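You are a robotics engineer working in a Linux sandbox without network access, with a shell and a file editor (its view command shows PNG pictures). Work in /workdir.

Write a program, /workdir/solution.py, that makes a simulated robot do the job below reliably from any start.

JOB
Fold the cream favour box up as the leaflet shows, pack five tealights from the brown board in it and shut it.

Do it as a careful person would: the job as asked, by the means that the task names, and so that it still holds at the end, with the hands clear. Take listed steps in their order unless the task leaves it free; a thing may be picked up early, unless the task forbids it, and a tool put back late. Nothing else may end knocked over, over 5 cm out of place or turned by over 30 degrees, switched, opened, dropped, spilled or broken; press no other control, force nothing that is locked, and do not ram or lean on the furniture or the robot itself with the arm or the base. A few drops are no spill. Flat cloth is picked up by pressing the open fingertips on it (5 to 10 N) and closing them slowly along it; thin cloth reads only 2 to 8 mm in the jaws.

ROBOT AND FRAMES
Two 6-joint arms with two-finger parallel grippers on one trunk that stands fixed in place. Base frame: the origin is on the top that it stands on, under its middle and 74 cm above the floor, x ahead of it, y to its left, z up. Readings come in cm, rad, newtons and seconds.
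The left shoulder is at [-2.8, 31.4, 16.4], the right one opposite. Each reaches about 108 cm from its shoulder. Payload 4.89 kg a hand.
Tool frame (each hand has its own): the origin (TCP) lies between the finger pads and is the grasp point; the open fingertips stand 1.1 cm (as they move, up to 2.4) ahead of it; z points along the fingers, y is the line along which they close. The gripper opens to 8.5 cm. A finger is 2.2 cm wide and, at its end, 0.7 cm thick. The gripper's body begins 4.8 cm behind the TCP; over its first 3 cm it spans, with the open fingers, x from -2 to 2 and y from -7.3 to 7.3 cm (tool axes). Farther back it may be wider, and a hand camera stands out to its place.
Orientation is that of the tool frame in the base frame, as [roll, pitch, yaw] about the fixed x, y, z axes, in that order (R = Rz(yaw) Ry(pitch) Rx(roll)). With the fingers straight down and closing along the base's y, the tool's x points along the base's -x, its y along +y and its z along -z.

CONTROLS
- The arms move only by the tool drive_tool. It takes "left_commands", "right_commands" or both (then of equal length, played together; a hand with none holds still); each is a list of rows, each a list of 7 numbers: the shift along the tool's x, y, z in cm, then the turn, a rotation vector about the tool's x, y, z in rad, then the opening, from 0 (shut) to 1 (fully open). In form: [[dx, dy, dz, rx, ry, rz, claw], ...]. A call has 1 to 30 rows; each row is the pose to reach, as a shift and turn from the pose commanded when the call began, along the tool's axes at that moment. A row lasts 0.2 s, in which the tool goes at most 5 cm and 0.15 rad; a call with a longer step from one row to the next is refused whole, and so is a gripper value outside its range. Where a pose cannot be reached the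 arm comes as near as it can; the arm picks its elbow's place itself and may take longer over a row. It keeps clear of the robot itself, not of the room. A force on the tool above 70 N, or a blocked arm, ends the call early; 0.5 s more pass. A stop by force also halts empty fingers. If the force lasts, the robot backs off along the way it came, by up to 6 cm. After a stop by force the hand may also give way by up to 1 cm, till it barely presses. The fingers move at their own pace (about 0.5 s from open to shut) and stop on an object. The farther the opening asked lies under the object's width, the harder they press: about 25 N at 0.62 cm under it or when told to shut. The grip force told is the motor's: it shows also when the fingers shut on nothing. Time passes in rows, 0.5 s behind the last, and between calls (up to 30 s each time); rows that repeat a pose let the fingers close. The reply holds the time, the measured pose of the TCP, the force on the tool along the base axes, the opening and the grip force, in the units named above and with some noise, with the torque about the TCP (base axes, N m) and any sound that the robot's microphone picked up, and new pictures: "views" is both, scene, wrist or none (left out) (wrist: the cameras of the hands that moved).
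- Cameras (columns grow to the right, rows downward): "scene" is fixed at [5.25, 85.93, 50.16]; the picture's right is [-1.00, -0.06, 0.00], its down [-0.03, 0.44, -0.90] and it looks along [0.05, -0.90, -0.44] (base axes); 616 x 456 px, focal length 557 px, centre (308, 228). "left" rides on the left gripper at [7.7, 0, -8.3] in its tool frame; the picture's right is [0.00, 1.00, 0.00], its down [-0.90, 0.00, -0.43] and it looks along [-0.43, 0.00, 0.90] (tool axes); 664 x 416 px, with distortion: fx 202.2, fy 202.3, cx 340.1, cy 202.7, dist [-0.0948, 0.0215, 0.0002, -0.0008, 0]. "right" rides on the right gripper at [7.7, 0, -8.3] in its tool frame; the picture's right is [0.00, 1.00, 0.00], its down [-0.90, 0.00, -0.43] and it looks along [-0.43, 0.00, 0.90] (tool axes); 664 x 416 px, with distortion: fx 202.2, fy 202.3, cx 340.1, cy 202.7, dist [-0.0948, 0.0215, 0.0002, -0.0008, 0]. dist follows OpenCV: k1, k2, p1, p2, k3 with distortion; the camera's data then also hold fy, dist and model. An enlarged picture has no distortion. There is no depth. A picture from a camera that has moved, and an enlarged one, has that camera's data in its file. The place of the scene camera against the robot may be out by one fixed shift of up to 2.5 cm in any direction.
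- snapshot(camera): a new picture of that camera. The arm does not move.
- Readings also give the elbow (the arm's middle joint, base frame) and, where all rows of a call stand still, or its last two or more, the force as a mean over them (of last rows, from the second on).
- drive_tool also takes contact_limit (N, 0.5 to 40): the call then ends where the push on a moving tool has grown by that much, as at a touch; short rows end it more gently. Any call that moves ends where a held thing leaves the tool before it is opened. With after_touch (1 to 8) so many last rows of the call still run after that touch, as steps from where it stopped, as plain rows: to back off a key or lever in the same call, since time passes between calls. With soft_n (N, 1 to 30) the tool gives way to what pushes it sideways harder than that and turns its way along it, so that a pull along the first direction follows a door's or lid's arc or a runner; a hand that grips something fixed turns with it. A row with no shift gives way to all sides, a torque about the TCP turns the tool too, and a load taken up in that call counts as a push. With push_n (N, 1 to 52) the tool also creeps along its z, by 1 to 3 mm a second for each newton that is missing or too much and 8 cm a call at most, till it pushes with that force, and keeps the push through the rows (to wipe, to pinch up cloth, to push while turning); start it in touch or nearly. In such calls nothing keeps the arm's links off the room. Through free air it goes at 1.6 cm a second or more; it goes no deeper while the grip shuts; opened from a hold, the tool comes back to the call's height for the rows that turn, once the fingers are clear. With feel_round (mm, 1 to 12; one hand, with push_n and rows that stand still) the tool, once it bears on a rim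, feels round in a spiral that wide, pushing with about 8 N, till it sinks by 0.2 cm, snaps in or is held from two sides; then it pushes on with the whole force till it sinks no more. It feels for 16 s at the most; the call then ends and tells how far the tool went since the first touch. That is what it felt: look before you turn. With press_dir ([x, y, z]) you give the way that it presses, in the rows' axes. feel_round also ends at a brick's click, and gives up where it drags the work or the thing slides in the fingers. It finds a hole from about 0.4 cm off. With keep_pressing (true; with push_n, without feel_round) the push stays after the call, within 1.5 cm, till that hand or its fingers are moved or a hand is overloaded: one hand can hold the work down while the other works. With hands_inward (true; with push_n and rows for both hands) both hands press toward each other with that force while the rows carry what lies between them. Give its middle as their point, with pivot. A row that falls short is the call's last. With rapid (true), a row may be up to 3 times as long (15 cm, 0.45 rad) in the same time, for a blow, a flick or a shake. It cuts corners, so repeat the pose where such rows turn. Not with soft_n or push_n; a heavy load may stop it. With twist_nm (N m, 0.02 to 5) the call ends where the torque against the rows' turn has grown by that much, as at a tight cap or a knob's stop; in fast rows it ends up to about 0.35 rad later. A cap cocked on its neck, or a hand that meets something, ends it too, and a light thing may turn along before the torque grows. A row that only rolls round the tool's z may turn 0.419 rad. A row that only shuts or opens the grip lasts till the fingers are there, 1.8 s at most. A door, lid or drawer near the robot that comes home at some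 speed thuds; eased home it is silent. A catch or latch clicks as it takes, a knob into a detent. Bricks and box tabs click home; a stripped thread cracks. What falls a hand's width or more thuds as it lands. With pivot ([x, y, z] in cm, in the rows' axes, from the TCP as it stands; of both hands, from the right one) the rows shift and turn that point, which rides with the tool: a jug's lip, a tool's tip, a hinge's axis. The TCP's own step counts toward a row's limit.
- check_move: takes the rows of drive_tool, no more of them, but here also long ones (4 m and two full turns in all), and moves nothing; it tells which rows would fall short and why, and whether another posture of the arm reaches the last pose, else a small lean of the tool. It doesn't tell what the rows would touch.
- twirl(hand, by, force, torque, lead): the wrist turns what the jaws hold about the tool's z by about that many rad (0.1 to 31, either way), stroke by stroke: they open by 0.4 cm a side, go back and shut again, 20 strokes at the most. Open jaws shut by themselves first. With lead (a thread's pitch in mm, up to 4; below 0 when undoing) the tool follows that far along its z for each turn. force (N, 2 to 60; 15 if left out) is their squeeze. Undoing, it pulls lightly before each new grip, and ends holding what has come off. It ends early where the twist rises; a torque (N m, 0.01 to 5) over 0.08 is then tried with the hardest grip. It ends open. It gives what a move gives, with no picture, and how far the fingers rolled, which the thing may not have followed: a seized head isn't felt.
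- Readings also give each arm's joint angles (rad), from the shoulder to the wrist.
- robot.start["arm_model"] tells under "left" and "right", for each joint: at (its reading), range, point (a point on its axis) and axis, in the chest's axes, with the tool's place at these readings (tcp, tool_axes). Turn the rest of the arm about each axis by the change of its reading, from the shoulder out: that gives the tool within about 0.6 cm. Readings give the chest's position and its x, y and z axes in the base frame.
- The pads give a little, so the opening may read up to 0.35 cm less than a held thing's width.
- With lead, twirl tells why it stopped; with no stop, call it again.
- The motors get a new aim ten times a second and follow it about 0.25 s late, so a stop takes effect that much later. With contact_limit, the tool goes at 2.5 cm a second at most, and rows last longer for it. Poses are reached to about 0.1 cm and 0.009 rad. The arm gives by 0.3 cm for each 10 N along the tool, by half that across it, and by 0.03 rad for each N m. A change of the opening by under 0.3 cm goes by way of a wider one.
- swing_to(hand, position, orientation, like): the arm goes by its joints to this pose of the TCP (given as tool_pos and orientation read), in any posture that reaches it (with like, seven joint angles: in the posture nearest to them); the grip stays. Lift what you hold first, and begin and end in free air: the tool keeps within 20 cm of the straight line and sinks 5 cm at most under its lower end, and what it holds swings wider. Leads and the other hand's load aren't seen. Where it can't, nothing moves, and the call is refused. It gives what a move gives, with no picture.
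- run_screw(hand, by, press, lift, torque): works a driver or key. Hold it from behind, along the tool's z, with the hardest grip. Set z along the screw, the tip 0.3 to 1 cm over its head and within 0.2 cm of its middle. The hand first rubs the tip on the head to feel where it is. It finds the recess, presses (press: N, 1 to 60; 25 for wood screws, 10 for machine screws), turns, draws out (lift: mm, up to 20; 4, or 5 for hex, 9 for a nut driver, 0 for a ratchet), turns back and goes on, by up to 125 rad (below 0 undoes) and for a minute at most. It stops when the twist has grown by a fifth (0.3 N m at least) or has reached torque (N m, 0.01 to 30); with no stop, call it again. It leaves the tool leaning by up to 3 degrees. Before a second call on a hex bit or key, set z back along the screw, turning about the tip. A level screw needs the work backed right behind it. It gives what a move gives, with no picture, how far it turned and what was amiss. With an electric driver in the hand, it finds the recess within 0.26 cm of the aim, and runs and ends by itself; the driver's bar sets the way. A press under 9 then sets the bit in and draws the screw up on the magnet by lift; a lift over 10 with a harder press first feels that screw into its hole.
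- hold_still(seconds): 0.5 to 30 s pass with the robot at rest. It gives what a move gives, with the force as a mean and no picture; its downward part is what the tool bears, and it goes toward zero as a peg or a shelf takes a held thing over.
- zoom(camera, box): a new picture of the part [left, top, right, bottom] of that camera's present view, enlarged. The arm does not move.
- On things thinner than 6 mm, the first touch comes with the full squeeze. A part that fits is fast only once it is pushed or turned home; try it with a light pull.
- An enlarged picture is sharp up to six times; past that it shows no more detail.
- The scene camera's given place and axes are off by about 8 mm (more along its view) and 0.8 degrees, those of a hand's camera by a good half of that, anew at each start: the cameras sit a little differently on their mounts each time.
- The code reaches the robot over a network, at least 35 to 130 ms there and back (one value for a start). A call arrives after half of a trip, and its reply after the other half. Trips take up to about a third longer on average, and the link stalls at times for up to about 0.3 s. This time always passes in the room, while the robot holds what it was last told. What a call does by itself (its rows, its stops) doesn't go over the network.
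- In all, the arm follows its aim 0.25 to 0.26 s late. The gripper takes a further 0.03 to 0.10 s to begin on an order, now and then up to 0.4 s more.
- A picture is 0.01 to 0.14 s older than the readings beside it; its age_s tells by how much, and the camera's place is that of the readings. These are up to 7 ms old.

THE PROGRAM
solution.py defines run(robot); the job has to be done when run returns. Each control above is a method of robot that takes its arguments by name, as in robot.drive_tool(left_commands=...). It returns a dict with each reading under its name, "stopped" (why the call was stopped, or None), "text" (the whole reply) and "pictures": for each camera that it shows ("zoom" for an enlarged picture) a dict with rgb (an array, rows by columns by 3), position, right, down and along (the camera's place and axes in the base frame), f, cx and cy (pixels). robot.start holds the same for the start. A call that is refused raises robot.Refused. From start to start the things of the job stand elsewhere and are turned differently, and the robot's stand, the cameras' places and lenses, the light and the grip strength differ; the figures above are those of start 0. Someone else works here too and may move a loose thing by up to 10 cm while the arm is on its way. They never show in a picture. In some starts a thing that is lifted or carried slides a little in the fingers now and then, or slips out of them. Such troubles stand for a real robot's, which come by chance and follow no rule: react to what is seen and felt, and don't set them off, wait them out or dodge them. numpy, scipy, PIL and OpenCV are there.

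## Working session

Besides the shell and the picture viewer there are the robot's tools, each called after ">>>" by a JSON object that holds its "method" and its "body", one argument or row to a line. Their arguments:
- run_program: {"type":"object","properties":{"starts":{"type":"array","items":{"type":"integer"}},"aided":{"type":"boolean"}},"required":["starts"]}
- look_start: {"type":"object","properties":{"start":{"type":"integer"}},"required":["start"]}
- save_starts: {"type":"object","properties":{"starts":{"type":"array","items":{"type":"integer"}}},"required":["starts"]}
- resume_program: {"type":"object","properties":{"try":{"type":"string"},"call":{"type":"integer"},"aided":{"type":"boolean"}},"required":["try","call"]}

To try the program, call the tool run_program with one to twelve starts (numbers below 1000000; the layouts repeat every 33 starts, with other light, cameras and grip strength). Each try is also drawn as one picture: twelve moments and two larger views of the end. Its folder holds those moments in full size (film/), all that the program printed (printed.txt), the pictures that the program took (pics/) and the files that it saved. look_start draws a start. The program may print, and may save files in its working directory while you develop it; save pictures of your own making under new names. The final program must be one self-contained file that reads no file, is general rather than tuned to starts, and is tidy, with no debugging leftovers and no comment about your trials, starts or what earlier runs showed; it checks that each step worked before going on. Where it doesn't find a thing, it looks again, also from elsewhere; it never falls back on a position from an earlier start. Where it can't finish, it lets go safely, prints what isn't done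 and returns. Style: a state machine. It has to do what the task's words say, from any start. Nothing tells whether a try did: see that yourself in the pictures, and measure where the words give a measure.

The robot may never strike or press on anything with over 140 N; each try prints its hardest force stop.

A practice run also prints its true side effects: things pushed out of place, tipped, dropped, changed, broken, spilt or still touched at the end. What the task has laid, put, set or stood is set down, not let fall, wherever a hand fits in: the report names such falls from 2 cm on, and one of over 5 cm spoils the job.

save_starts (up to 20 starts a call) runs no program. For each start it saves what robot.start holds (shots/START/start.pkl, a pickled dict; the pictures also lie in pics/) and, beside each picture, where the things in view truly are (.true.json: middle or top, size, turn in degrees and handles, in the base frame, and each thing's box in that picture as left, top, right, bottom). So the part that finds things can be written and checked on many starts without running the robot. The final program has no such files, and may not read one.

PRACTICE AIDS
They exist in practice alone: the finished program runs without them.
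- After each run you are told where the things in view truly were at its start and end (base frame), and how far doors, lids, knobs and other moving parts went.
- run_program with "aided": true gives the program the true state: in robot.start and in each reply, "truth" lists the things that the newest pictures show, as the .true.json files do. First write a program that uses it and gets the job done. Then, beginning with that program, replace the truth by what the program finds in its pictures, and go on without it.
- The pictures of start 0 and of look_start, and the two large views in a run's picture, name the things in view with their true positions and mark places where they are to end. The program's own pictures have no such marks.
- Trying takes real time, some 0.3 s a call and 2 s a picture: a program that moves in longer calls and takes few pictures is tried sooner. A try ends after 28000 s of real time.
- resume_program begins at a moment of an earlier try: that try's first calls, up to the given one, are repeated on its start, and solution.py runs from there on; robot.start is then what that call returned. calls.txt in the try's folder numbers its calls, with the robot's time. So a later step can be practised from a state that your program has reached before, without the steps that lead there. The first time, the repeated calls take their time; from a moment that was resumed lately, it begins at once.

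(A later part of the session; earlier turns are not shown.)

```bash
cd /workdir; cat src/e_fold.py src/f_pack.py
```

```text
# ---------------------------------------------------------------- folding

def rolled_over(pose):
    return pose._replace(R=pose.R * [-1, -1, 1])


class Folder:
    """Carries out the folds."""

    def __init__(self, rig, eyes):
        self.rig, self.room, self.eyes = rig, rig.room, eyes
        self.fold = self.stance = self.worker = self.holder = None

    def box_grips(self, heading):
        """Ways to take hold of the box, as poses from above down to the hold: a pinch on a raised
        side, or two fingertips pressed on the flat base."""
        state = self.room.state
        sides = standing_sides(state)
        for lean in (0, -15, 15):
            for name in sides:
                out = PANELS[name].out
                R = rot(X, lean) @ rot(Y, out[0] * (90 - state[name]) * .7) @ frame(-Z, X)
                grip = tip_at(folded(name, 11.3 * out + CARD / 2 * Z, state), R, 0.)
                ready = grip._replace(w=3.)
                yield lean, [shifted(ready, 7 * Z), shifted(ready, 3 * Z), ready, grip]
            if not sides:
                across = unit(np.cross(Z, heading + .01 * X))
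                R = rot(across, lean) @ frame(-Z, across)
                yield lean, [tip_at((z + 1.1 * abs(sind(lean))) * Z, R, 5.) for z in (HOVER, 1.5, .5, -.3)]

    def shift_plan(self, goal):
        """The best (clearance, arm, poses) for taking the box to a place."""
        start, options = self.room.box, []
        places = np.linspace(start, goal, int(abs((goal - start) / [1, 1, 3]).max()) + 2)
        for lean, grip in self.box_grips(to_local(start, goal[None] * [1, 1, 0])[0]):
            for poses in (grip, [rolled_over(pose) for pose in grip]):
                path = ([pose_at(start, pose) for pose in poses] + [pose_at(place, poses[-1]) for place in places]
                        + [pose_at(goal, pose) for pose in poses[::-1]])
                options += [(min(3, self.rig.path_gap(arm, path)) - .01 * abs(lean), arm, path) for arm in self.rig.arms]
        return max(options, key=lambda option: option[0])

    def shift_box(self, goal):
        """Move the box to a place, or part of the way if no hand can follow it so far."""
        rig = self.rig
        for share in (1, .65, .35):
            value, arm, path = self.shift_plan(self.room.box + share * (goal - self.room.box))
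            DEV.log(' shift', arm.name, share, round(value, 1), self.room.box, '->', goal)  #DEV
            if value > .3:
                break
        else:
            return
        rig.make_way(arm, path)
        rig.travel(arm, path[0])
        self.eyes.confirm_box([arm], .6)
        if rig.play({arm: path[1:3]}, contact_limit=12):
            raise Trouble('something is under the hand')
        rig.play({arm: path[3:4]}, .4, wait=3)
        rig.play({arm: path[4:-3]})
        rig.play({arm: path[-3:-2]}, wait=3)
        rig.play({arm: path[-2:]})
        self.eyes.view_box(arm)

    def make_room(self, make_tasks):
        """Plan one of some tasks, moving the box if there is no room for any: (task, stance, working arm)."""
        rig, room = self.rig, self.room
        for attempt in range(6):
            tasks, values = make_tasks(room.state), []
            for task in tasks:
                value, _, stance, side = task.plan(room, rig.rng, False)
                DEV.log(' plan', task.name, round(value, 1), side, stance)  #DEV
                if value > 1.3 - .25 * attempt:
                    return task, stance, rig.arms[side > 0]
                values.append(value)
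            for i in np.argsort(values)[::-1]:
                value, place, _, _ = tasks[i].plan(room, rig.rng, True)
                DEV.log(' plan moved', tasks[i].name, round(value, 1), place)  #DEV
                if value > max(max(values) + .3, 1.4 - .25 * attempt):
                    self.shift_box(place)
                    break
        raise Trouble('there is no room to work')

    def take_stance(self, make_folds):
        """Press the card down and bring the working hand over the start of a fold."""
        rig, room = self.rig, self.room
        fold, stance, _ = self.fold, self.stance, self.worker = self.make_room(make_folds)
        holder = self.holder = rig.other(self.worker)
        down = [pose_at(room.box, fold.hold(stance, height)) for height in (HOVER, 3, -.7)]
        rig.make_way(holder, down)
        rig.travel(holder, down[0])
        self.eyes.confirm_box([holder], .3 if fold.on_wall else .8)
        rig.play({holder: down[1:2]})
        touched = rig.play({holder: down[2:]}, wait=1, contact_limit=4) or holder.force[2] > 4
        if not touched or holder.pose.p[2] > down[2].p[2] + 1.5:
            raise Trouble('the card is not at the expected height')
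        DEV.log(' touch', holder.pose.p[2] - down[2].p[2] - .7, holder.force)  #DEV
        holder.holding = True
        for _ in range(2):
            sink = np.clip(((30 if fold.on_wall else 35) - holder.force[2]) / STIFFNESS, -.3, .8)
            rig.play({holder: [shifted(holder.aim, -sink * Z)]}, .4, wait=1)
        rig.travel(self.worker, self.poses([hovering(fold.marks[0])])[0])
        self.eyes.confirm_box(rig.arms, 1.2)

    def poses(self, marks, offset=0.):
        return [pose_at(self.room.box, self.fold.work(self.stance, mark._replace(point=mark.point + offset)))
                for mark in marks]

    def follow(self, marks, offset=0., **options):
        """Take the working finger through marks. Returns the force on it in the box's axes."""
        self.rig.play({self.worker: self.poses(marks, offset)}, **options)
        return self.worker.force @ rot_z(self.room.box[2])

    def let_go(self):
        holder = self.holder
        steps = [.7 * Z, 1.4 * Z, HOVER * Z]
        if self.fold.on_wall:
            steps = to_world(self.room.box * Z, np.array([[0, 0, .7], [0, 0, 1.1], [0, -3, 1.3], [0, -4.5, 5]]))
        holder.holding = False
        self.rig.play({holder: [shifted(holder.aim, step) for step in steps]})

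    def press_edge(self, mark, offset, force):
        """Press the finger against a panel's edge. Returns the offset from the marks that gives this force."""
        out = self.fold.out
        for _ in range(4):
            push = self.follow([mark], offset, step=.6, wait=1) @ out
            DEV.say(self, 'preload')  #DEV
            offset = offset + out * (push - force) / STIFFNESS
            if push > 4:
                return offset
        raise Trouble('the edge is not where it was seen')

    def lift_edge(self, edge, first_top):
        """Raise a flat panel's edge: press against it, carry it up by friction, and grip lower."""
        low = edge(0, overlap=.1, push=-.9)
        felt = self.follow([shifted_mark(low, 1.5 * Z), shifted_mark(low, .4 * Z), low], wait=1)
        offset = self.press_edge(edge(0, overlap=.1, push=.45), np.clip(felt[2] - 3, -4, 10) / STIFFNESS * Z, 16)
        angles = [a for a in (0, 0, 3, 7, 12, 17, 22, 28, 34, 41, 48) if a <= first_top]
        self.follow([edge(a, overlap=.1, push=.45) for a in angles], offset, wait=1)
        DEV.say(self, 'stroke 1')  #DEV
        overlap = .55 + .11 * edge.panel.length
        self.follow([edge(a, overlap=.1, push=-.8) for a in (first_top - 5, 22)] + [edge(12, 0, overlap, -1)], offset)
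        offset = self.press_edge(edge(12, 0, overlap, .3), offset, 10)
        self.follow([edge(a, 0, overlap, .3) for a in (12, 17, 23, 29, 36, 43, 50)], offset)
        DEV.say(self, 'stroke 2')  #DEV

    def catch_edge(self, edge, angle, wall=0.):
        """Set the finger under the edge of a panel that already stands up."""
        self.follow([shifted_mark(edge(angle, wall, push=-1.2), 2 * Z), edge(angle, wall, push=-1.2), edge(angle, wall)])

    def fold_flap(self, names):
        self.take_stance(lambda state: [flap_fold(name, state) for name in names])
        name = self.fold.name
        top, rest = BENDS[name]
        edge, now = Edge(name, self.room.state), self.room.state.get(name, 0)
        if now < 20:
            self.lift_edge(edge, 34)
        else:
            self.catch_edge(edge, min(now - 5, 75))
        self.follow([edge(a) for a in np.linspace(np.clip(now, 55, 80), top, 14)], wait=1)
        self.rig.call('hold_still', seconds=9)
        DEV.say(self, 'over')  #DEV
        away = edge(rest - 15, push=-1)
        self.follow([edge(a) for a in np.linspace(top, rest, 7)] + [away, hovering(away)])
        self.room.state = {**edge.bent(min(top, 155), 0), name: rest}
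        self.let_go()

    def pinch_fold(self, make_folds):
        self.take_stance(make_folds)
        fold = self.fold
        self.follow([shifted_mark(fold.mark(fold.now, 2.5), 3 * Z), fold.mark(fold.now, 2.5)])
        self.follow([fold.mark(fold.now)], wait=3)
        DEV.say(self, 'gripped')  #DEV
        self.follow([fold.mark(angle) for angle in np.linspace(fold.now, fold.top, 20)], wait=1)
        self.rig.call('hold_still', seconds=8)
        DEV.say(self, 'ear over' if 'ear' in fold.name else 'lifted back')  #DEV
        self.follow([fold.mark(angle) for angle in np.linspace(fold.top, fold.rest, 9)])
        loose = fold.mark(fold.rest, 2.5)
        self.follow([loose], wait=2)
        self.follow([shifted_mark(loose, -3 * loose.normal[:, 2]), shifted_mark(hovering(loose), -3 * loose.normal[:, 2])])
        self.room.state = fold.bent(fold.rest)
        self.let_go()

    def turn_ear(self, names):
        self.pinch_fold(lambda state: [EarFold(name, state) for name in names])

    def raise_back(self):
        self.pinch_fold(lambda state: [BackFold(wing, state) for wing in LID_FLAPS[:2]])

    def fold_front(self):
        self.take_stance(lambda state: [front_fold(state)])
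        state = self.room.state
        if state.get('front wall', 0) < 30:
            self.raise_front(state)
            self.roll_over(state, 42, 22, 18)
        else:
            self.roll_over(state, *(state[name] for name in FRONT))
        self.tuck_tabs(state)
        self.room.state = {**state, **dict.fromkeys(FRONT + SIDES + EARS[:2], 90)}
        self.let_go()

    def raise_front(self, state):
        edge, (wall, bend) = Edge('inner wall', state), front_angles(state)
        if wall + bend < 15:
            self.lift_edge(edge, 48)
        else:
            self.catch_edge(edge, bend - 5, wall)
        self.follow([edge(a, wall) for a in (56, 63, 70)] + [edge(70, a) for a in np.linspace(wall, 86, 11)], wait=15)
        DEV.say(self, 'up')  #DEV
        self.follow([edge(*angles) for angles in ((58, 80), (48, 70), (38, 58), (28, 45), (20, 33), (12, 25))])
        behind = hovering(crease_mark(state, 20, 10, 5))
        self.follow([behind._replace(roll=roll, width=0.) for roll in range(0, 91, 15)])

    def roll_over(self, state, wall, top, inner):
        """Push the front wall upright and bend its top square; bent less, it would keep the tabs out of
        their slots. The fingers stay shut meanwhile, as a single one would curl. Then, while the inner
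        finger keeps the wall up, the outer one comes down behind it."""
        behind = crease_mark(state, 20, 10, 5)
        rising = np.linspace([wall - 10, top, inner], [91, max(top, 35), max(inner, 28)], 7)
        self.follow([hovering(behind), behind] + [crease_mark(state, *angles) for angles in rising]
                    + [crease_mark(state, 92, angle, 28) for angle in (55, 75)], wait=1)
        DEV.say(self, 'crease')  #DEV
        for wait in (1, 8):
            self.follow([pinch_mark(state, -5.95, 6.05, 0.)], step=.4, wait=2)
            DEV.say(self, 'relax')  #DEV
            self.follow([pinch_mark(state, -5.9, 4.5, 0.)], step=.4, wait=wait)
            DEV.say(self, 'flat')  #DEV
        self.follow([pinch_mark(state, y, z, 0.) for y, z in (
            (-5.85, 5.1), (-5.7, 5.5), (-5.3, 5.75), (-4.8, 6.1), (-4.2, 6.45))])
        DEV.say(self, 'slid')  #DEV
        self.follow([pinch_mark(state, -4.2, 6.45, width) for width in np.linspace(.9, 6.5, 7)]
                    + [pinch_mark(state, -4.2, 6.7, 6.5, 21)])
        DEV.say(self, 'open')  #DEV
        self.follow([pinch_mark(state, *mark) for mark in (
            (-3.9, 6.7, 6.1, 21), (-3.6, 6.7, 5.7, 21), (-3.1, 6.65, 5.1, 22), (-2.65, 6.5, 4.55, 22))], wait=2)
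        DEV.say(self, 'upright')  #DEV
        self.follow([pinch_mark(state, -2.6, *mark) for mark in ((5.8, 4.4, 16), (5.1, 4.26, 8), (4.4, 4.22, 0))])
        DEV.say(self, 'catch')  #DEV

    def tuck_tabs(self, state):
        """Pinch the two walls together low down, where the fingers have most leverage, then press the tabs home."""
        def pinch(*points):
            self.follow([pinch_mark(state, y, z, y + 6.86) for y, z in points], wait=1)

        self.rig.sounds = ''
        pinch((-2.6, 4.3), (-2.85, 3.4), (-3.25, 2.5), (-3.7, 1.8))
        for attempt in range(3):
            for _ in range(3):
                pinch((-4.2, 1.35))
                DEV.say(self, 'low')  #DEV
                pinch((-4.7, 1.3), (-5.3, 1.45), (-5.9, 1.6))
                self.follow([pinch_mark(state, -6.38, 1.7, 0.)], wait=3)
                DEV.say(self, 'shut')  #DEV
                if self.worker.pose.w < 1.15:
                    break
            else:
                raise Trouble('the inner wall does not come down')
            self.follow([pinch_mark(state, -6.05, z, .65) for z in (1.6, 1.3, 1 - .2 * attempt)], wait=2)
            DEV.say(self, 'down')  #DEV
            self.follow([pinch_mark(state, -5, 1.2, 2.7)], wait=2)
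            DEV.say(self, 'loose')  #DEV
            self.follow([pinch_mark(state, -5, 7.5, 2.7)])
            if 'click' in self.rig.sounds:
                break
            self.follow([pinch_mark(state, -6.2, 7.5, 0.)], wait=2)
            self.follow([pinch_mark(state, -6.2, z, 0.) for z in (6.2, 5.7, 5.3, 5, 4.6 - .2 * attempt)], wait=2)
            DEV.say(self, 'home')  #DEV
            self.follow([pinch_mark(state, -6.2, z, 0.) for z in (6, 7.5)])
            if 'click' in self.rig.sounds:
                break
            self.follow([pinch_mark(state, -4.2, 7.5, 4.)], wait=2)
            self.follow([pinch_mark(state, -4.2, z, 3.4) for z in (4, 2)])
        else:
            raise Trouble('the tabs did not click home')
        self.follow([hovering(pinch_mark(state, -5, 7.5, 0.))])

    def shut_lid(self):
        """The back wall comes up first, so that the wings pass over the ears. The other hand then bends
        the flap in past the front wall; its spring against that wall is what keeps the lid shut."""
        self.take_stance(lambda state: [lid_fold(state)])
        state, rig, helper = self.room.state, self.rig, self.holder
        edge, start = Edge('lid', state), (state.get('lid', 0), state.get('back wall', 0), 3.5)

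        def guide(*points):
            return [pose_at(self.room.box, self.fold.guide(self.stance, point)) for point in points]

        self.follow([edge(*start, -2), edge(*start)])
        upright = max(start[0], 12), 92, 1.9
        self.follow([edge(*mark) for mark in np.linspace(start, upright, 6)[1:]]
                    + [lid_mark(state, angle) for angle in np.linspace(upright[0], 44, 7)[1:]], step=1.2)
        rig.call('hold_still', seconds=9)
        DEV.say(self, 'lid 44')  #DEV
        helper.holding = False
        rig.play({helper: [shifted(helper.aim, rise * Z) for rise in (.6, 1, 1.4)]}, wait=1)
        rig.play({helper: guide(vec(0, -9.5, 6.5), vec(0, -9.5, 11.5))})
        DEV.say(self, 'lid free')  #DEV
        rig.play({self.worker: self.poses([lid_mark(state, angle) for angle in (48, 52, 56)])}, contact_limit=12)
        DEV.say(self, 'lid 56')  #DEV
        rig.play({helper: guide(*(flap_point(56, angle) for angle in np.linspace(min(state['flap'] - 10, 90), 108, 6)))}, wait=1)
        DEV.say(self, 'lid bent')  #DEV
        for angle, distance in ((62, 3), (68, 2.8), (74, 2.1)):
            rig.play({self.worker: self.poses([lid_mark(state, angle)]), helper: guide(flap_point(angle, 110, distance))}, contact_limit=12)
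            DEV.say(self, f'lid guided {angle}')  #DEV
        rig.play({helper: guide(vec(0, -7.5, 7), vec(0, -11, 10))})
        DEV.say(self, 'lid alone')  #DEV
        for angle in (82, 88, 91):
            rig.play({self.worker: self.poses([lid_mark(state, angle)])}, contact_limit=12)
            DEV.say(self, f'lid {angle}')  #DEV
        DEV.lid(self, lid_mark(state, 90))  #DEV
        self.follow([hovering(lid_mark(state, 90))])

# ---------------------------------------------------------------- packing
# A tealight is lowered where there is room and slid to its place: (the way the fingers close, path).

SPOTS = [(0, [(5.2, 0)]), (90, [(0, 1.5), (1.5, 3.6), (2.7, 3.6)]), (90, [(-2.6, .5), (-2.8, 3.6), (-2, 3.6)]),
         (0, [(-5.8, .1), (-5.2, .1)]), (90, [(0, -2.5)])]
GRIP_DEPTH, CARRY_HEIGHT = 1.2, 7.2


def light_grip(foot, yaw, lean, width=0.):
    """The pose that holds a tealight standing at foot."""
    R = rot_z(yaw) @ frame(vec(sind(lean), 0, -cosd(lean)), Y)
    return tip_at(foot + (LIGHT_HEIGHT - GRIP_DEPTH) * Z, R, 2 * LIGHT_RADIUS)._replace(w=width)


class Placing(Task):
    """One tealight's way into the box. Its stance: which tealight, the hand's roll as it takes it,
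    its lean, and which way round it stands in the box."""

    def __init__(self, room, spot):
        self.name, (self.yaw, self.path) = 'tealight', spot
        self.feet = room.lights - LIGHT_HEIGHT / 2 * Z
        self.bounds = np.array([(0, len(self.feet) - .001), (-180, 180), (-20, 20), (0, 1.999)]).T
        self.start = self.swept = box_points(room.state)

    def take(self, stance, height=0., width=6.5):
        return light_grip(self.feet[stance[..., 0].astype(int)] + height * Z, stance[..., 1], stance[..., 2], width)

    def put(self, stance, point, height=CARD, width=0.):
        return light_grip(vec(*point, height), self.yaw + 180 * stance[..., 3].astype(int), stance[..., 2], width)

    def clearance(self, room, side, places, stances, floor):
        def arm(pose):
            q, usable = inverse(side, pose)
            spheres = forward(side, q, pose.w + 0 * q[:, 0])[1]
            return q, spheres, np.where(usable, room.arm_gap(spheres), -20)

        taking, spheres, gap = arm(self.take(stances))
        gap = np.minimum(gap, arm_gap(spheres, forward(-side, np.array([1.5, -.12, .7, .58, 1.57, 0]))[1]))
        neighbours = np.array([np.r_[np.delete(room.lights, i, 0), [-50 * Z]] for i in range(len(self.feet))])
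        hand, radii = spheres[:, HAND:], RADII[HAND:]
        gap = least(gap, 2.5, arm(self.take(stances, 14))[2], gaps(to_local(places, hand), radii, raised(self.start), 0) + 1.5,
                    gaps(hand, radii, neighbours[stances[:, 0].astype(int)], 2.1) + 2)
        for point, height in ((self.path[-1], CARD), (self.path[0], CARD), (self.path[0], CARRY_HEIGHT)):
            putting, _, free = arm(pose_at(places, self.put(stances, point, height, 5.)))
            gap = np.minimum(gap, free)
        return gap - .03 * abs(stances[:, 2]) - .03 * abs(taking - putting)[:, 5]


class Packer:
    """Carries tealights into the box."""

    def __init__(self, folder):
        self.folder, self.rig, self.room, self.eyes = folder, folder.rig, folder.room, folder.eyes

    def carry(self, arm, goal):
        """Straight and level if that way is free."""
        start, turn = arm.aim, turn_between(arm.aim.R, goal.R)
        line = [Pose(start.p + (goal.p - start.p) * t, start.R @ Rotation.from_rotvec(turn * t).as_matrix(), 0.)
                for t in np.linspace(0, 1, 16)]
        spheres = self.rig.spheres_at(arm, line)[0]
        if min(self.rig.path_gap(arm, line), arm_gap(spheres, self.rig.other(arm).spheres()).min()) > 1:
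            self.rig.play({arm: [goal]}, 3.)
        else:
            DEV.log(' carry by route')  #DEV
            self.rig.travel(arm, goal)

    def pack_one(self, spot):
        rig, room = self.rig, self.room
        task, stance, arm = self.folder.make_room(lambda state: [Placing(room, spot)])
        index = int(stance[0])

        def put(*arguments):
            return pose_at(room.box, task.put(stance, *arguments))

        rig.make_way(arm, [task.take(stance), task.take(stance, 14), put(task.path[0]), put(task.path[0], 14)])
        rig.travel(arm, task.take(stance, 12))
        task.feet[index] = self.eyes.find_light(arm, index) - LIGHT_HEIGHT / 2 * Z
        rig.play({arm: [task.take(stance, 2.5)]})
        if rig.play({arm: [task.take(stance)]}, contact_limit=6):
            raise Trouble('a finger met something')
        rig.play({arm: [task.take(stance, width=0.)]}, wait=3)
        rig.lost_hold = False
        rig.play({arm: [task.take(stance, 1, 0.), task.take(stance, CARRY_HEIGHT - task.feet[index, 2], 0.)]}, 2.5)
        DEV.log(' lifted', arm.pose.w, arm.force, rig.lost_hold)  #DEV
        self.carry(arm, put(task.path[0], CARRY_HEIGHT))
        DEV.log(' carried', arm.pose.w, arm.force, rig.lost_hold)  #DEV
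        touched = rig.play({arm: [put(task.path[0], CARD - .1)]}, contact_limit=4)
        DEV.log(' down', touched, arm.pose.p[2] - put(task.path[0]).p[2], arm.pose.w, arm.force)  #DEV
        floor = CARD + arm.pose.p[2] - put(task.path[0]).p[2] + .05
        rig.play({arm: [put(point, floor + .12) for point in task.path] + [put(task.path[-1], floor)]}, 1., wait=1)
        DEV.log(' slid', arm.pose.w, arm.force)  #DEV
        width = 2 * LIGHT_RADIUS + .6
        rig.play({arm: [put(task.path[-1], floor, width)]}, wait=3)
        DEV.log(' open', arm.pose.w, arm.force)  #DEV
        rig.play({arm: [put(task.path[-1], floor + rise, width) for rise in (1.2, 3, 10)]})
        room.lights = np.delete(room.lights, index, 0)
```

```bash
cd /workdir; cat src/x1.py src/x2.py src/y_truth.py src/z_dev.py; cat tools/dry.py tools/f.sh tools/lg.sh tools/lf.sh tools/vm.py
```

```text
def attempt(f,*a):
    for k in range(2):
        try: DEV.log('==',f.__name__,*a); f(*a); F.eyes.view_box(F.worker); return
        except Trouble as e:
            DEV.log('TROUBLE',e)
            for arm in F.rig.arms: arm.holding=False
            F.worker and F.rig.play({F.worker:[F.worker.aim._replace(w=F.worker.aim.w and min(8.5,F.worker.pose.w+1))]},wait=3)
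            F.rig.play({arm:[shifted(arm.aim,max(0,14-arm.aim.p[2])*Z)] for arm in F.rig.arms}); F.eyes.view_box()
    raise SystemExit
def run(robot):
    global F
    rig=Rig(robot,Room()); eyes=TruthEyes(rig); F=Folder(rig,eyes); P=Packer(F); room=rig.room
    eyes.survey(); variant(); eyes.view_box()
    def group(f,names):
        tried=[]
        for k in range(len(names)):
            left=[n for n in names if room.state.get(n,0)<(62 if n in SIDES else 72)]
            left=[n for n in left if n not in tried]
            if left: attempt(f,left); tried.append(F.fold.name)
    group(F.fold_flap,SIDES); group(F.turn_ear,EARS)
    if min(room.state.get(n,0) for n in EARS[:2])<60: return
    for k in range(2):
        if room.state.get('front wall',0)<80: attempt(F.fold_front)
    if room.state['inner wall']+room.state['wall top']<165: return
    group(F.fold_flap,LID_FLAPS)
    for spot in SPOTS: attempt(P.pack_one,spot); DEV.log(to_local(room.box,np.array([t['centre'] for t in DEV.tl])).round(1).tolist())
    attempt(F.raise_back)
    for k in range(2):
        attempt(F.shut_lid); rig.call('hold_still',seconds=20); eyes.view_box()
        if room.state['lid']>75: break
def lid(F,mark):
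    def press(dy,dz):
        F.rig.play({F.worker:F.poses([shifted_mark(mark,vec(0,dy,dz))])},contact_limit=15); DEV.say(F,f'lid press {dy} {dz}')
    press(-.4,-.4); press(0,3); F.rig.call('hold_still',seconds=25); press(0,3.1)
DEV.lid=lid
VAR={(-12.01, 1.27, 107.8): (105, 166), (-8.18, 1.6, 81.3): (135, 166), (-9.73, -0.83, 80.18): (105, 140), (-20.62, -32.61, 129.82): (105, 166), (-44.4, 65.92, 74.41): (120, 122), (-9.21, -0.1, 80.46): (150, 166), (-7.61, 1.27, 81.72): (181, 125), (-7.83, -0.17, 81.45): (90, 150)}
def variant():
    p=F.rig.robot.start['pictures']['scene']['position']; fl,wi=VAR[min(VAR,key=lambda k:norm(np.array(k)-p))]
    BENDS.update({'flap':(fl,fl*.57),'left wing':(wi,wi*.57),'right wing':(wi,wi*.57)}); DEV.log('variant',fl,wi)
LAYOUTS=np.array([[14.0, 17.5, -170.0, 9.6, -24.2, -87.0, 40.6, -1.9, -105.0], [18.1, 16.4, 149.0, 16.6, -21.3, 82.0, 47.1, 3.3, -95.0], [16.7, 24.6, 165.0, 10.7, -19.5, 87.0, 43.8, 15.7, -104.0], [11.7, 27.3, -168.0, 18.3, -21.1, -26.0, 46.7, 14.0, -90.0], [8.2, 21.5, -172.0, 12.4, -22.2, 168.0, 43.1, 7.0, -104.0], [18.2, 28.0, 15.0, 19.7, -13.2, -154.0, 47.9, 0.7, -86.0], [8.2, 20.1, -144.0, 20.4, -20.7, -105.0, 43.5, 14.6, -88.0], [11.5, 26.2, -160.0, 20.1, -12.4, 87.0, 48.8, 12.1, -85.0], [9.5, 24.8, -178.0, 16.7, -19.7, 1.0, 41.9, 22.4, -86.0], [6.8, 22.3, 156.0, 11.8, -22.0, -176.0, 41.9, 6.5, -79.0], [8.7, 18.5, 156.0, 14.0, -20.1, -100.0, 42.3, 15.3, -97.0], [13.4, 22.5, 3.0, 15.9, -22.6, -110.0, 47.9, 2.0, -90.0], [9.2, 20.9, 158.0, 21.4, -24.2, -75.0, 42.7, 15.6, -99.0], [10.6, 17.2, 156.0, 16.3, -21.3, -93.0, 45.1, 1.5, -85.0], [17.9, -19.0, -3.0, 15.1, 20.6, 79.0, -18.0, -12.0, 90.0], [9.0, 24.0, 156.0, 14.8, -17.7, -9.0, 46.3, 10.9, -75.0], [9.1, -20.8, 6.0, 14.0, 22.0, 88.0, -18.0, -12.0, 90.0], [20.5, 19.9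, 19.0, 20.2, -13.4, 25.0, 47.2, 11.7, -88.0], [12.3, 22.2, -142.0, 24.1, -18.4, -1.0, 48.3, 4.6, -100.0], [14.2, -20.1, 18.0, 11.2, 20.2, 82.0, -18.0, -12.0, 90.0], [16.8, -26.0, -17.0, 18.3, 20.0, -82.0, -18.0, -12.0, 90.0], [6.4, -24.0, -33.0, 9.2, 23.7, -69.0, -18.0, -12.0, 90.0], [5.4, 20.5, -155.0, 12.5, -18.9, -76.0, 39.2, 14.3, -90.0], [17.6, 26.2, 159.0, 17.4, -20.1, 61.0, 47.4, 3.9, -93.0], [14.9, 22.2, -179.0, 15.0, -17.2, -84.0, 43.4, -2.6, -96.0], [18.0, 27.5, -8.0, 11.3, -16.9, 88.0, 48.3, -0.5, -93.0], [14.2, 23.2, -170.0, 11.6, -15.5, 87.0, 45.1, 9.7, -85.0], [8.3, 22.3, 160.0, 20.4, -18.5, -96.0, 42.4, 20.6, -96.0], [3.8, 21.4, 143.0, 8.8, -23.7, -82.0, 37.1, 18.4, -85.0], [16.7, -26.5, 169.0, 7.6, 24.9, 87.0, -18.0, -12.0, 90.0], [9.4, 27.0, -7.0, 15.1, -25.0, -103.0, 37.7, 10.3, -97.0], [11.7, 22.5, 171.0, 11.3, -18.3, -90.0, 40.0, -3.4, -98.0], [8.5, 21.2, 155.0, 20.8, -16.9, -11.0, 49.4, 9.2, -94.0]]).reshape(-1,3,3)
class TruthEyes(Eyes):
    def shoot(s,tag,arms,**more):
        pics={}; seen={}; tl=[]
        for a in arms:
            r=s.rig.call('snapshot',camera=getattr(a,'name',a)); pics.update(r['pictures']); seen.update(DEV.seen); tl+=[t for t in DEV.tl if t['centre'] not in [u['centre'] for u in tl]]
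        DEV.seen=seen; DEV.tl=tl; DEV.keep(tag,dict(pictures=pics),s.rig,state=dict(s.room.state),box=s.room.box,**more)
    def survey(s):
        rig,room=s.rig,s.room
        DEV.called('start',rig.robot.start); DEV.keep('start',rig.robot.start,rig)
        for a in rig.arms:
            if abs(a.pose.p[1])>66:
                foot=FOOT*[1,a.side,1]; d=(a.pose.p-foot)*[1,1,0]; rig.play({a:[shifted(a.aim,-d*(1-34/norm(d)))]})
        rig.play({a:[Pose(np.r_[a.aim.p[:2],44],a.aim.R,0.)] for a in rig.arms})
        for a in sorted(rig.arms,key=lambda a:-a.side*a.pose.p[1]): rig.travel(a,Pose(vec(22,-18*a.side,46),frame(-Z,Y),0.))
        s.shoot('survey',[*rig.arms,'scene'])
        DEV.layout=norm(LAYOUTS[:,0]-DEV.place('box')).argmin(); _,room.board,room.leaflet=LAYOUTS[DEV.layout]
        room.table=(-35,25) if room.leaflet[0]<0 else (-4,60)
        room.lights=np.array([t['centre'] for t in DEV.tl]); room.box=DEV.place('box'); DEV.log('survey',room.box,room.board,room.leaflet,len(room.lights))
    def view_box(s,fav=None):
        room=s.room; a=s.go_look(to_world(room.box,np.array([[0,3.,0]]))[0],room.box[2]+np.array([0,180,20,-20,160,200]),(24,29,34),fav)
        s.shoot('view',[a]); room.box=DEV.place('box'); room.state={**room.state,**DEV.ang()}
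        if 'lid' in DEV.seen and 'back wall' not in DEV.seen:
            w=np.arange(0,91.); l=room.state['lid']; c=to_local(room.box,np.array([DEV.seen['lid']['centre']]))[0]
            room.state['back wall']=w[np.hypot(6.66+5.28*cosd(w)+6.15*cosd(w+l)-c[1],.15+5.28*sind(w)+6.15*sind(w+l)-c[2]).argmin()]; DEV.log('  back wall',room.state['back wall'])
        DEV.log(f'[{DEV.n}] t={DEV.t} view',a.name,room.box,DEV.changes())
    def confirm_box(s,arms,tol):
        s.shoot('confirm',arms)
        if 'box' in DEV.seen:
            p=DEV.place('box'); d=norm((p-s.room.box)*[1,1,.2]); s.room.box=p
            if d>tol: DEV.log('MOVED',p,d); raise Trouble('the box has moved')
    def find_light(s,arm,i):
        s.shoot('light',[arm]); c=np.array([t['centre'] for t in DEV.tl]); c=c[norm(c-s.room.lights[i]).argmin()]
        if norm(c-s.room.lights[i])>.5: DEV.log('LIGHT MOVED',c,s.room.lights[i])
        return c
def say(f,tag):
    a=f.worker; force=a.force@rot_z(f.room.box[2]); n=DEV.n; ex=DEV.extra(dict(text=DEV.text))
    if tag[:3]=='lid': f.eyes.shoot(tag,f.rig.arms)
    elif DEV.verbose(tag): f.rig.call('snapshot',camera=a.name)
    DEV.log(f'  [{n}]',tag,'f',np.round([force@f.fold.out,force@f.fold.across,force[2]],1),'w',a.pose.w,'z',round(a.pose.p[2]+tip_length(a.pose.w)*a.pose.R[2,2],2),'hf',(f.holder.force@rot_z(f.room.box[2]))[1:] if tag[:3]=='lid' else f.holder.force[2],DEV.changes(),ex)
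DEV.say=say; DEV.verbose=lambda tag:tag not in('preload','stroke 1','rest','stroke 2','gripped','ear 50','ear over','over','bent')

def resumed(robot,layout,make_fold,stance,worker,state={}):
    global F
    rig=Rig(robot,Room()); room=rig.room; eyes=TruthEyes(rig); F=Folder(rig,eyes); _,room.board,room.leaflet=LAYOUTS[layout]; room.table=(-35,25) if room.leaflet[0]<0 else (-4,60)
    eyes.shoot('resume',rig.arms); room.box=DEV.place('box'); room.state={**DEV.ang(),**state}
    if make_fold:
        F.fold,F.stance,F.worker=make_fold(room.state),np.array(stance),rig.arms[worker]; F.holder=rig.other(F.worker); F.holder.holding=True
        F.holder.aim=shifted(F.holder.aim._replace(w=0.),-F.holder.force/STIFFNESS*[.5,.5,1])
    return F
import pickle, time
np.set_printoptions(precision=2, suppress=True, linewidth=200)
class Dev:
    def __init__(s): s.f=open('log.txt','a'); s.n=0; s.truth={}; s.seen={}; s.tl=[]; s.t=0; s.k=0; s.last={}
    def log(s,*a): print(*a,file=s.f,flush=True)
    def extra(s,r):
        keys=('head pan','stops so far','time','left_','right_','chest','left joints','right joints','stopped in row')
        return ' | '.join(l for l in r['text'].split('\n') if not l.startswith(keys))[:200]
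    def called(s,name,r):
        s.n+=1; s.t=r.get('time',s.t); s.text=r['text']
        if name=='drive_tool' and not r['stopped'] and s.extra(r): s.log('   note:',s.extra(r))
        if r.get('truth') is not None and r.get('pictures'):
            s.seen={t['name'].replace('cream favour ','').replace('box ','').replace('lid wing','wing').replace('lid flap','flap').replace('tuck flap','flap'):t for t in r['truth']}; s.truth.update(s.seen)
            s.tl=[t for t in r['truth'] if t['name']=='tealight']
    def ang(s): return {k:t['now'] for k,t in s.seen.items() if 'now' in t}
    def place(s,n): t=s.truth[n]; return np.array([*t['centre'][:2],t['yaw']],float)
    def changes(s):
        a=s.ang(); c={k:v for k,v in a.items() if abs(v-s.last.get(k,0))>1.5}; s.last.update(c); return ' '.join(f'{k}={v}' for k,v in c.items())
    def keep(s,tag,reply,rig,**more):
        s.k+=1; pickle.dump(dict(tag=tag,pictures=reply['pictures'],truth=s.truth,seen=list(s.seen),tl=s.tl,q=[a.q for a in rig.arms],poses=[tuple(a.pose) for a in rig.arms],**more),open(f'v{s.k:03d}.pkl','wb'))
DEV=Dev()
"""Kinematic dry run of the whole sequence with perfect perception: dry.py starts..."""
import sys,os,pickle,time,json
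os.environ['OMP_NUM_THREADS']='1'
sys.path.insert(0,'/workdir/tools'); os.chdir('/workdir')
LAY=pickle.load(open('tmp/layouts.pkl','rb'))
src=open(os.environ.get('SOL','solution.py')).read().replace("open('log.txt','a')","open('/workdir/tmp/dry%d.txt','w')"%os.getpid()); exec(src)
class Fake:
    class Refused(Exception): pass
    def __init__(s,n):
        s.start=pickle.load(open(f'shots/{n}/start.pkl','rb')); s.r={k:v for k,v in s.start.items() if k!='pictures'}; s.r['text']='heard: click'; s.t=0; s.worst=9; s.bad=0
        s.P={h:Arm(h,s.start).pose for h in('left','right')}
    def drive_tool(s,views=None,contact_limit=None,**k):
        stop=None; Sp={}
        for h,side in(('left',-1),('right',1)):
            rows=k.get(h+'_commands'); p0=s.P[h]
            if not rows: continue
            prev=p0; ps=[]
            for r in rows:
                P=Pose(p0.p+p0.R@r[:3],p0.R@Rotation.from_rotvec(r[3:6]).as_matrix(),r[6]*8.5)
                assert norm(P.p-prev.p)<=5.001 and norm(turn_between(P.R,prev.R))<=.1501 and 0<=r[6]<=1,(r,len(rows)); prev=P; ps.append(P)
            if contact_limit==4 and s.folder.holder is not None and h==s.folder.holder.name and s.mode=='fold': P=shifted(P,.65*Z); stop='as much as was asked'
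            q,ok=inverse(side,Pose(*map(np.array,zip(*ps))))
            q0=inverse(side,p0)[0]; jump=abs(np.diff(np.r_[[q0],q],axis=0)).max(); other='left' if side==1 else 'right'
            S=forward(side,q,np.array([x.w for x in ps]))[1]; g=arm_gap(S,forward(-side,inverse(-side,s.P[other])[0],0.)[1]).min(); rg=s.folder.room.arm_gap(S).min()
            if not ok.all() or jump>.5 or g<.3 or (rg<0 and s.t>8): s.bad+=1; DEV.log('!!!',h,'ok',ok.all(),'jump',round(jump,2),'gap',round(g,1),'room',round(rg,1),'qmin',q.min(0),'qmax',q.max(0))
            s.P[h]=P; s.t+=.2*len(rows); q=inverse(side,P)[0]
            s.r.update({h+'_tool_pos':P.p,h+'_orientation':Rotation.from_matrix(P.R).as_euler('xyz'),h+'_gripper_width':P.w if s.mode!='pack' or P.w>0 else 4.1,h+'_joint angles':np.insert(q,2,0),h+'_ft_force':[0,0,35 if P.p[2]<9 else 0]})
        s.t+=.6; return {**s.r,'stopped':stop,'time':s.t}
    def hold_still(s,seconds): s.t+=seconds; return {**s.r,'stopped':None,'time':s.t}
    def snapshot(s,camera): return {**s.r,'stopped':None,'time':s.t,'pictures':{}}
class DryEyes(Eyes):
    def view_box(s,fav=None):
        room=s.room; s.go_look(to_world(room.box,np.array([[0,3.,0]]))[0],room.box[2]+np.array([0,180,20,-20,160,200]),(24,29,34),fav)
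    def confirm_box(s,*a): pass
    def find_light(s,arm,i): return s.room.lights[i]
DEV.say=DEV.tuck=DEV.lid=lambda *a:0
follow=Folder.follow
def f2(self,*a,**k): follow(self,*a,**k); return self.fold.out*15+3*Z
Folder.follow=f2
sb=Folder.shift_box
def sb2(self,goal):
    v=self.eyes.view_box; self.eyes.view_box=lambda a:(setattr(self.room,'box',goal),v(a)); self.moves+=1
    try: sb(self,goal)
    finally: self.eyes.view_box=v
Folder.shift_box=sb2
mr=Folder.make_room
for n in map(int,sys.argv[1:]):
    l=LAY[n%33]; fk=Fake(n); room=Room(); rig=Rig(fk,room); eyes=DryEyes(rig); F=fk.folder=Folder(rig,eyes); P=Packer(F); F.moves=0; fk.mode='fold'; t=time.time(); out=[]
    DEV.log('#### start',n)
    try:
        for a in rig.arms:
            if abs(a.pose.p[1])>66:
                foot=FOOT*[1,a.side,1]; d=(a.pose.p-foot)*[1,1,0]; rig.play({a:[shifted(a.aim,-d*(1-34/norm(d)))]})
        rig.play({a:[Pose(np.r_[a.aim.p[:2],44],a.aim.R,0.)] for a in rig.arms})
        room.table=(-35,25) if l['lf'][0][0]<0 else (-4,60)
        room.box,room.board,room.leaflet=(np.array([*l[k][0][:2],l[k][1]],float) for k in('box','board','lf')); room.lights=np.array([[*p[:2],1.9] for p in l['tl']])
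        steps=[(F.fold_flap,SIDES)]*2+[(getattr(F,os.environ.get('EAR','turn_ear')),EARS)]*4+[(F.fold_front,)]+[(F.fold_flap,LID_FLAPS)]*3+[(P.pack_one,k) for k in SPOTS]+[(F.raise_back,),(F.shut_lid,)]
        eyes.view_box()
        for f,*a in steps:
            if a and type(a[0])==list: a=[[k for k in a[0] if room.state.get(k,0)<60]]
            DEV.log('==',f.__name__,*a); fk.mode='pack' if f==P.pack_one else 'fold'; m=F.moves; f(*a); eyes.view_box(F.worker); out.append(str(F.moves-m))
    except Trouble as e: out.append(f'TROUBLE {f.__name__} {a} {e}')
    print(n,''.join(out),'bad',fk.bad,'sim',round(fk.t),'cpu',round(time.time()-t),flush=True)
print('log','/workdir/tmp/dry%d.txt'%os.getpid())
#!/bin/bash
grep -v "stop: .*by as much" | sed -e 's/  */ /g' -e 's/left/L/g; s/right/R/g; s/front/F/g; s/back/B/g; s/ wall//g; s/\[ /[/g' | cut -c1-${1:-140}
#!/bin/bash
# lg.sh N pattern-to-drop
cd /workdir; for d in $(ls -d runs/* | tail -$1); do echo "#### $d"; grep -v "stop: .*by as much" $d/log.txt | grep -Ev "${2:-zzzz}" | sed -e 's/  */ /g' -e 's/left/L/g; s/right/R/g; s/front/F/g; s/back/B/g; s/ wall//g' | cut -c1-${3:-150}; done
#!/bin/bash
cd /workdir; for d in $(ls -d runs/* | tail -$1); do echo "#### $d"; grep TROUBLE $d/log.txt | cut -c1-150; sed -n "/== $2/,\$p" $d/log.txt | grep -v "stop: .*by as much" | grep -Ev "${3:-plan |touch|preload|stroke|rest f|gripped|ear 50| shift| over f|== fold_flap| view}" | sed -e 's/  */ /g' -e 's/left/L/g; s/right/R/g; s/front/F/g; s/back/B/g; s/ wall//g; s/hf [0-9.]*//' | cut -c1-140 | uniq -w 50; done
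"""vm.py run_dir cols scale crop tagregex : montage of saved views"""
import sys,glob,pickle,re,numpy as np
sys.path.insert(0,'/workdir/tools')
from mont import mont
d,cols,scale,box,pat=sys.argv[1],int(sys.argv[2]),float(sys.argv[3]),eval(sys.argv[4]),sys.argv[5]; ims=[];lab=[]
for f in sorted(glob.glob(d+'/v*.pkl')):
    v=pickle.load(open(f,'rb'))
    if re.search(pat,v['tag']):
        for k,p in v['pictures'].items():
            if len(sys.argv)>6 and k not in sys.argv[6:]: continue
            im=p['rgb']; ims.append(im[box[1]:box[3],box[0]:box[2]] if box else im); lab.append(f[-8:-4]+' '+v['tag']+' '+k)
mont(ims,'/workdir/tmp/m1.png',cols,scale,lab)
```

```bash
cd /workdir; ls runs | tail -20; for s in 1 77 44; do echo "### $s"; tail -14 runs/046_start$s/log.txt | tools/f.sh 260; done
```

```text
044_start1
044_start11
044_start14
044_start17
045_start1
045_start11
045_start17
045_start2
045_start23
045_start24
045_start26
045_start7
046_start1
046_start11
046_start110
046_start143
046_start17
046_start34
046_start44
046_start77
### 1
 touch -0.04182906193331326 [0.4 0.2 1.3]
 [87] gripped f [0.7 0.2 0.3] w 0.31 z 3.25 hf 36.8 
 [90] ear over f [-0.8 -8.8 8. ] w 0.3 z 3.32 hf 36.1 
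[97] t=229.9 view R [18.3 16.4 149. ] L B ear=87.5 L side=89.7
== turn_ear ['R F ear', 'R B ear']
 plan R F ear -2.6 1 [0. 0. 4.8 1.06 -6.5 -3.66 -0.6 -0.29 71.05]
 plan R B ear 1.4 1 [0. 0. -10.17 1.51 -0.42 3.39 -0.6 -0.19 -17.35]
 touch -0.11114544243899416 [0.6 -1.1 1.9]
 note: R hand out of reach, approached as far as the arm can: row 15 (row 15: the arm would meet the other arm; short by 3.9 cm and 0.087 rad)
 stop: a pose was out of reach | R hand out of reach, approached as far as the arm can: row 15 (row 15: the arm would meet the other arm; short by 3.9 cm and 0.087 rad) [0.57 0.12 2.33 1.91 1.39 2.89] [1.2 0.24 1.56 1.56 1.55 1. ]
TROUBLE a pose was out of reach
 note: L hand out of reach, approached as far as the arm can: row 1 (row 1: the arm would meet the other arm; short by 3.8 cm and 0.0 rad)
 stop: a pose was out of reach | L hand out of reach, approached as far as the arm can: row 1 (row 1: the arm would meet the other arm; short by 3.8 cm and 0.0 rad) [0.57 0.12 2.33 1.91 1.39 2.89] [1.2 0.24 1.56 1.56 1.55 1. ]
### 77
 touch -0.1340519486925673 [0.4 0.3 0.4]
 [132] gripped f [-1.2 2.2 0.8] w 0.33 z 3.32 hf 39.3 
 [135] ear over f [1.9 1.9 1.3] w 0.26 z 3.26 hf 39.9 
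[142] t=371.3 view R [23.9 14.2 14. ] L side=89.9 L F ear=87.1
== turn_ear ['L B ear']
 plan L B ear 1.5 1 [0. 0. 8.05 1.1 -3.49 -10. 0.57 0.27 75.63]
 touch -0.13921341920956132 [0.8 -1.3 1.4]
 [155] gripped f [0.6 3.1 0.4] w 0.31 z 3.13 hf 36.3 
 note: R hand out of reach, approached as far as the arm can: row 29 (row 29: the arm would meet the other arm; short by 0.4 cm and 0.087 rad)
 stop: a pose was out of reach | R hand out of reach, approached as far as the arm can: row 29 (row 29: the arm would meet the other arm; short by 0.4 cm and 0.087 rad) [0.47 0.17 2.39 2.3 1.04 1.88] [1.22 0.48 1.8 2.36 1.72 1.09]
TROUBLE a pose was out of reach
 note: L hand out of reach, approached as far as the arm can: row 1 (row 1: the arm would meet the other arm; short by 3.4 cm and 0.0 rad)
 stop: a pose was out of reach | L hand out of reach, approached as far as the arm can: row 1 (row 1: the arm would meet the other arm; short by 3.4 cm and 0.0 rad) [0.47 0.17 2.39 2.29 1.05 1.88] [1.22 0.43 1.8 2.32 1.72 1.08]
### 44
 stop: stopped in row 5 (R hand): the arm was blocked (forearm on something outside); the commanded pose is now the measured one | the R forearm leant on something, up to 38 N [-1.64 -0.12 1.63 1.51 1.59 -1.64]
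```

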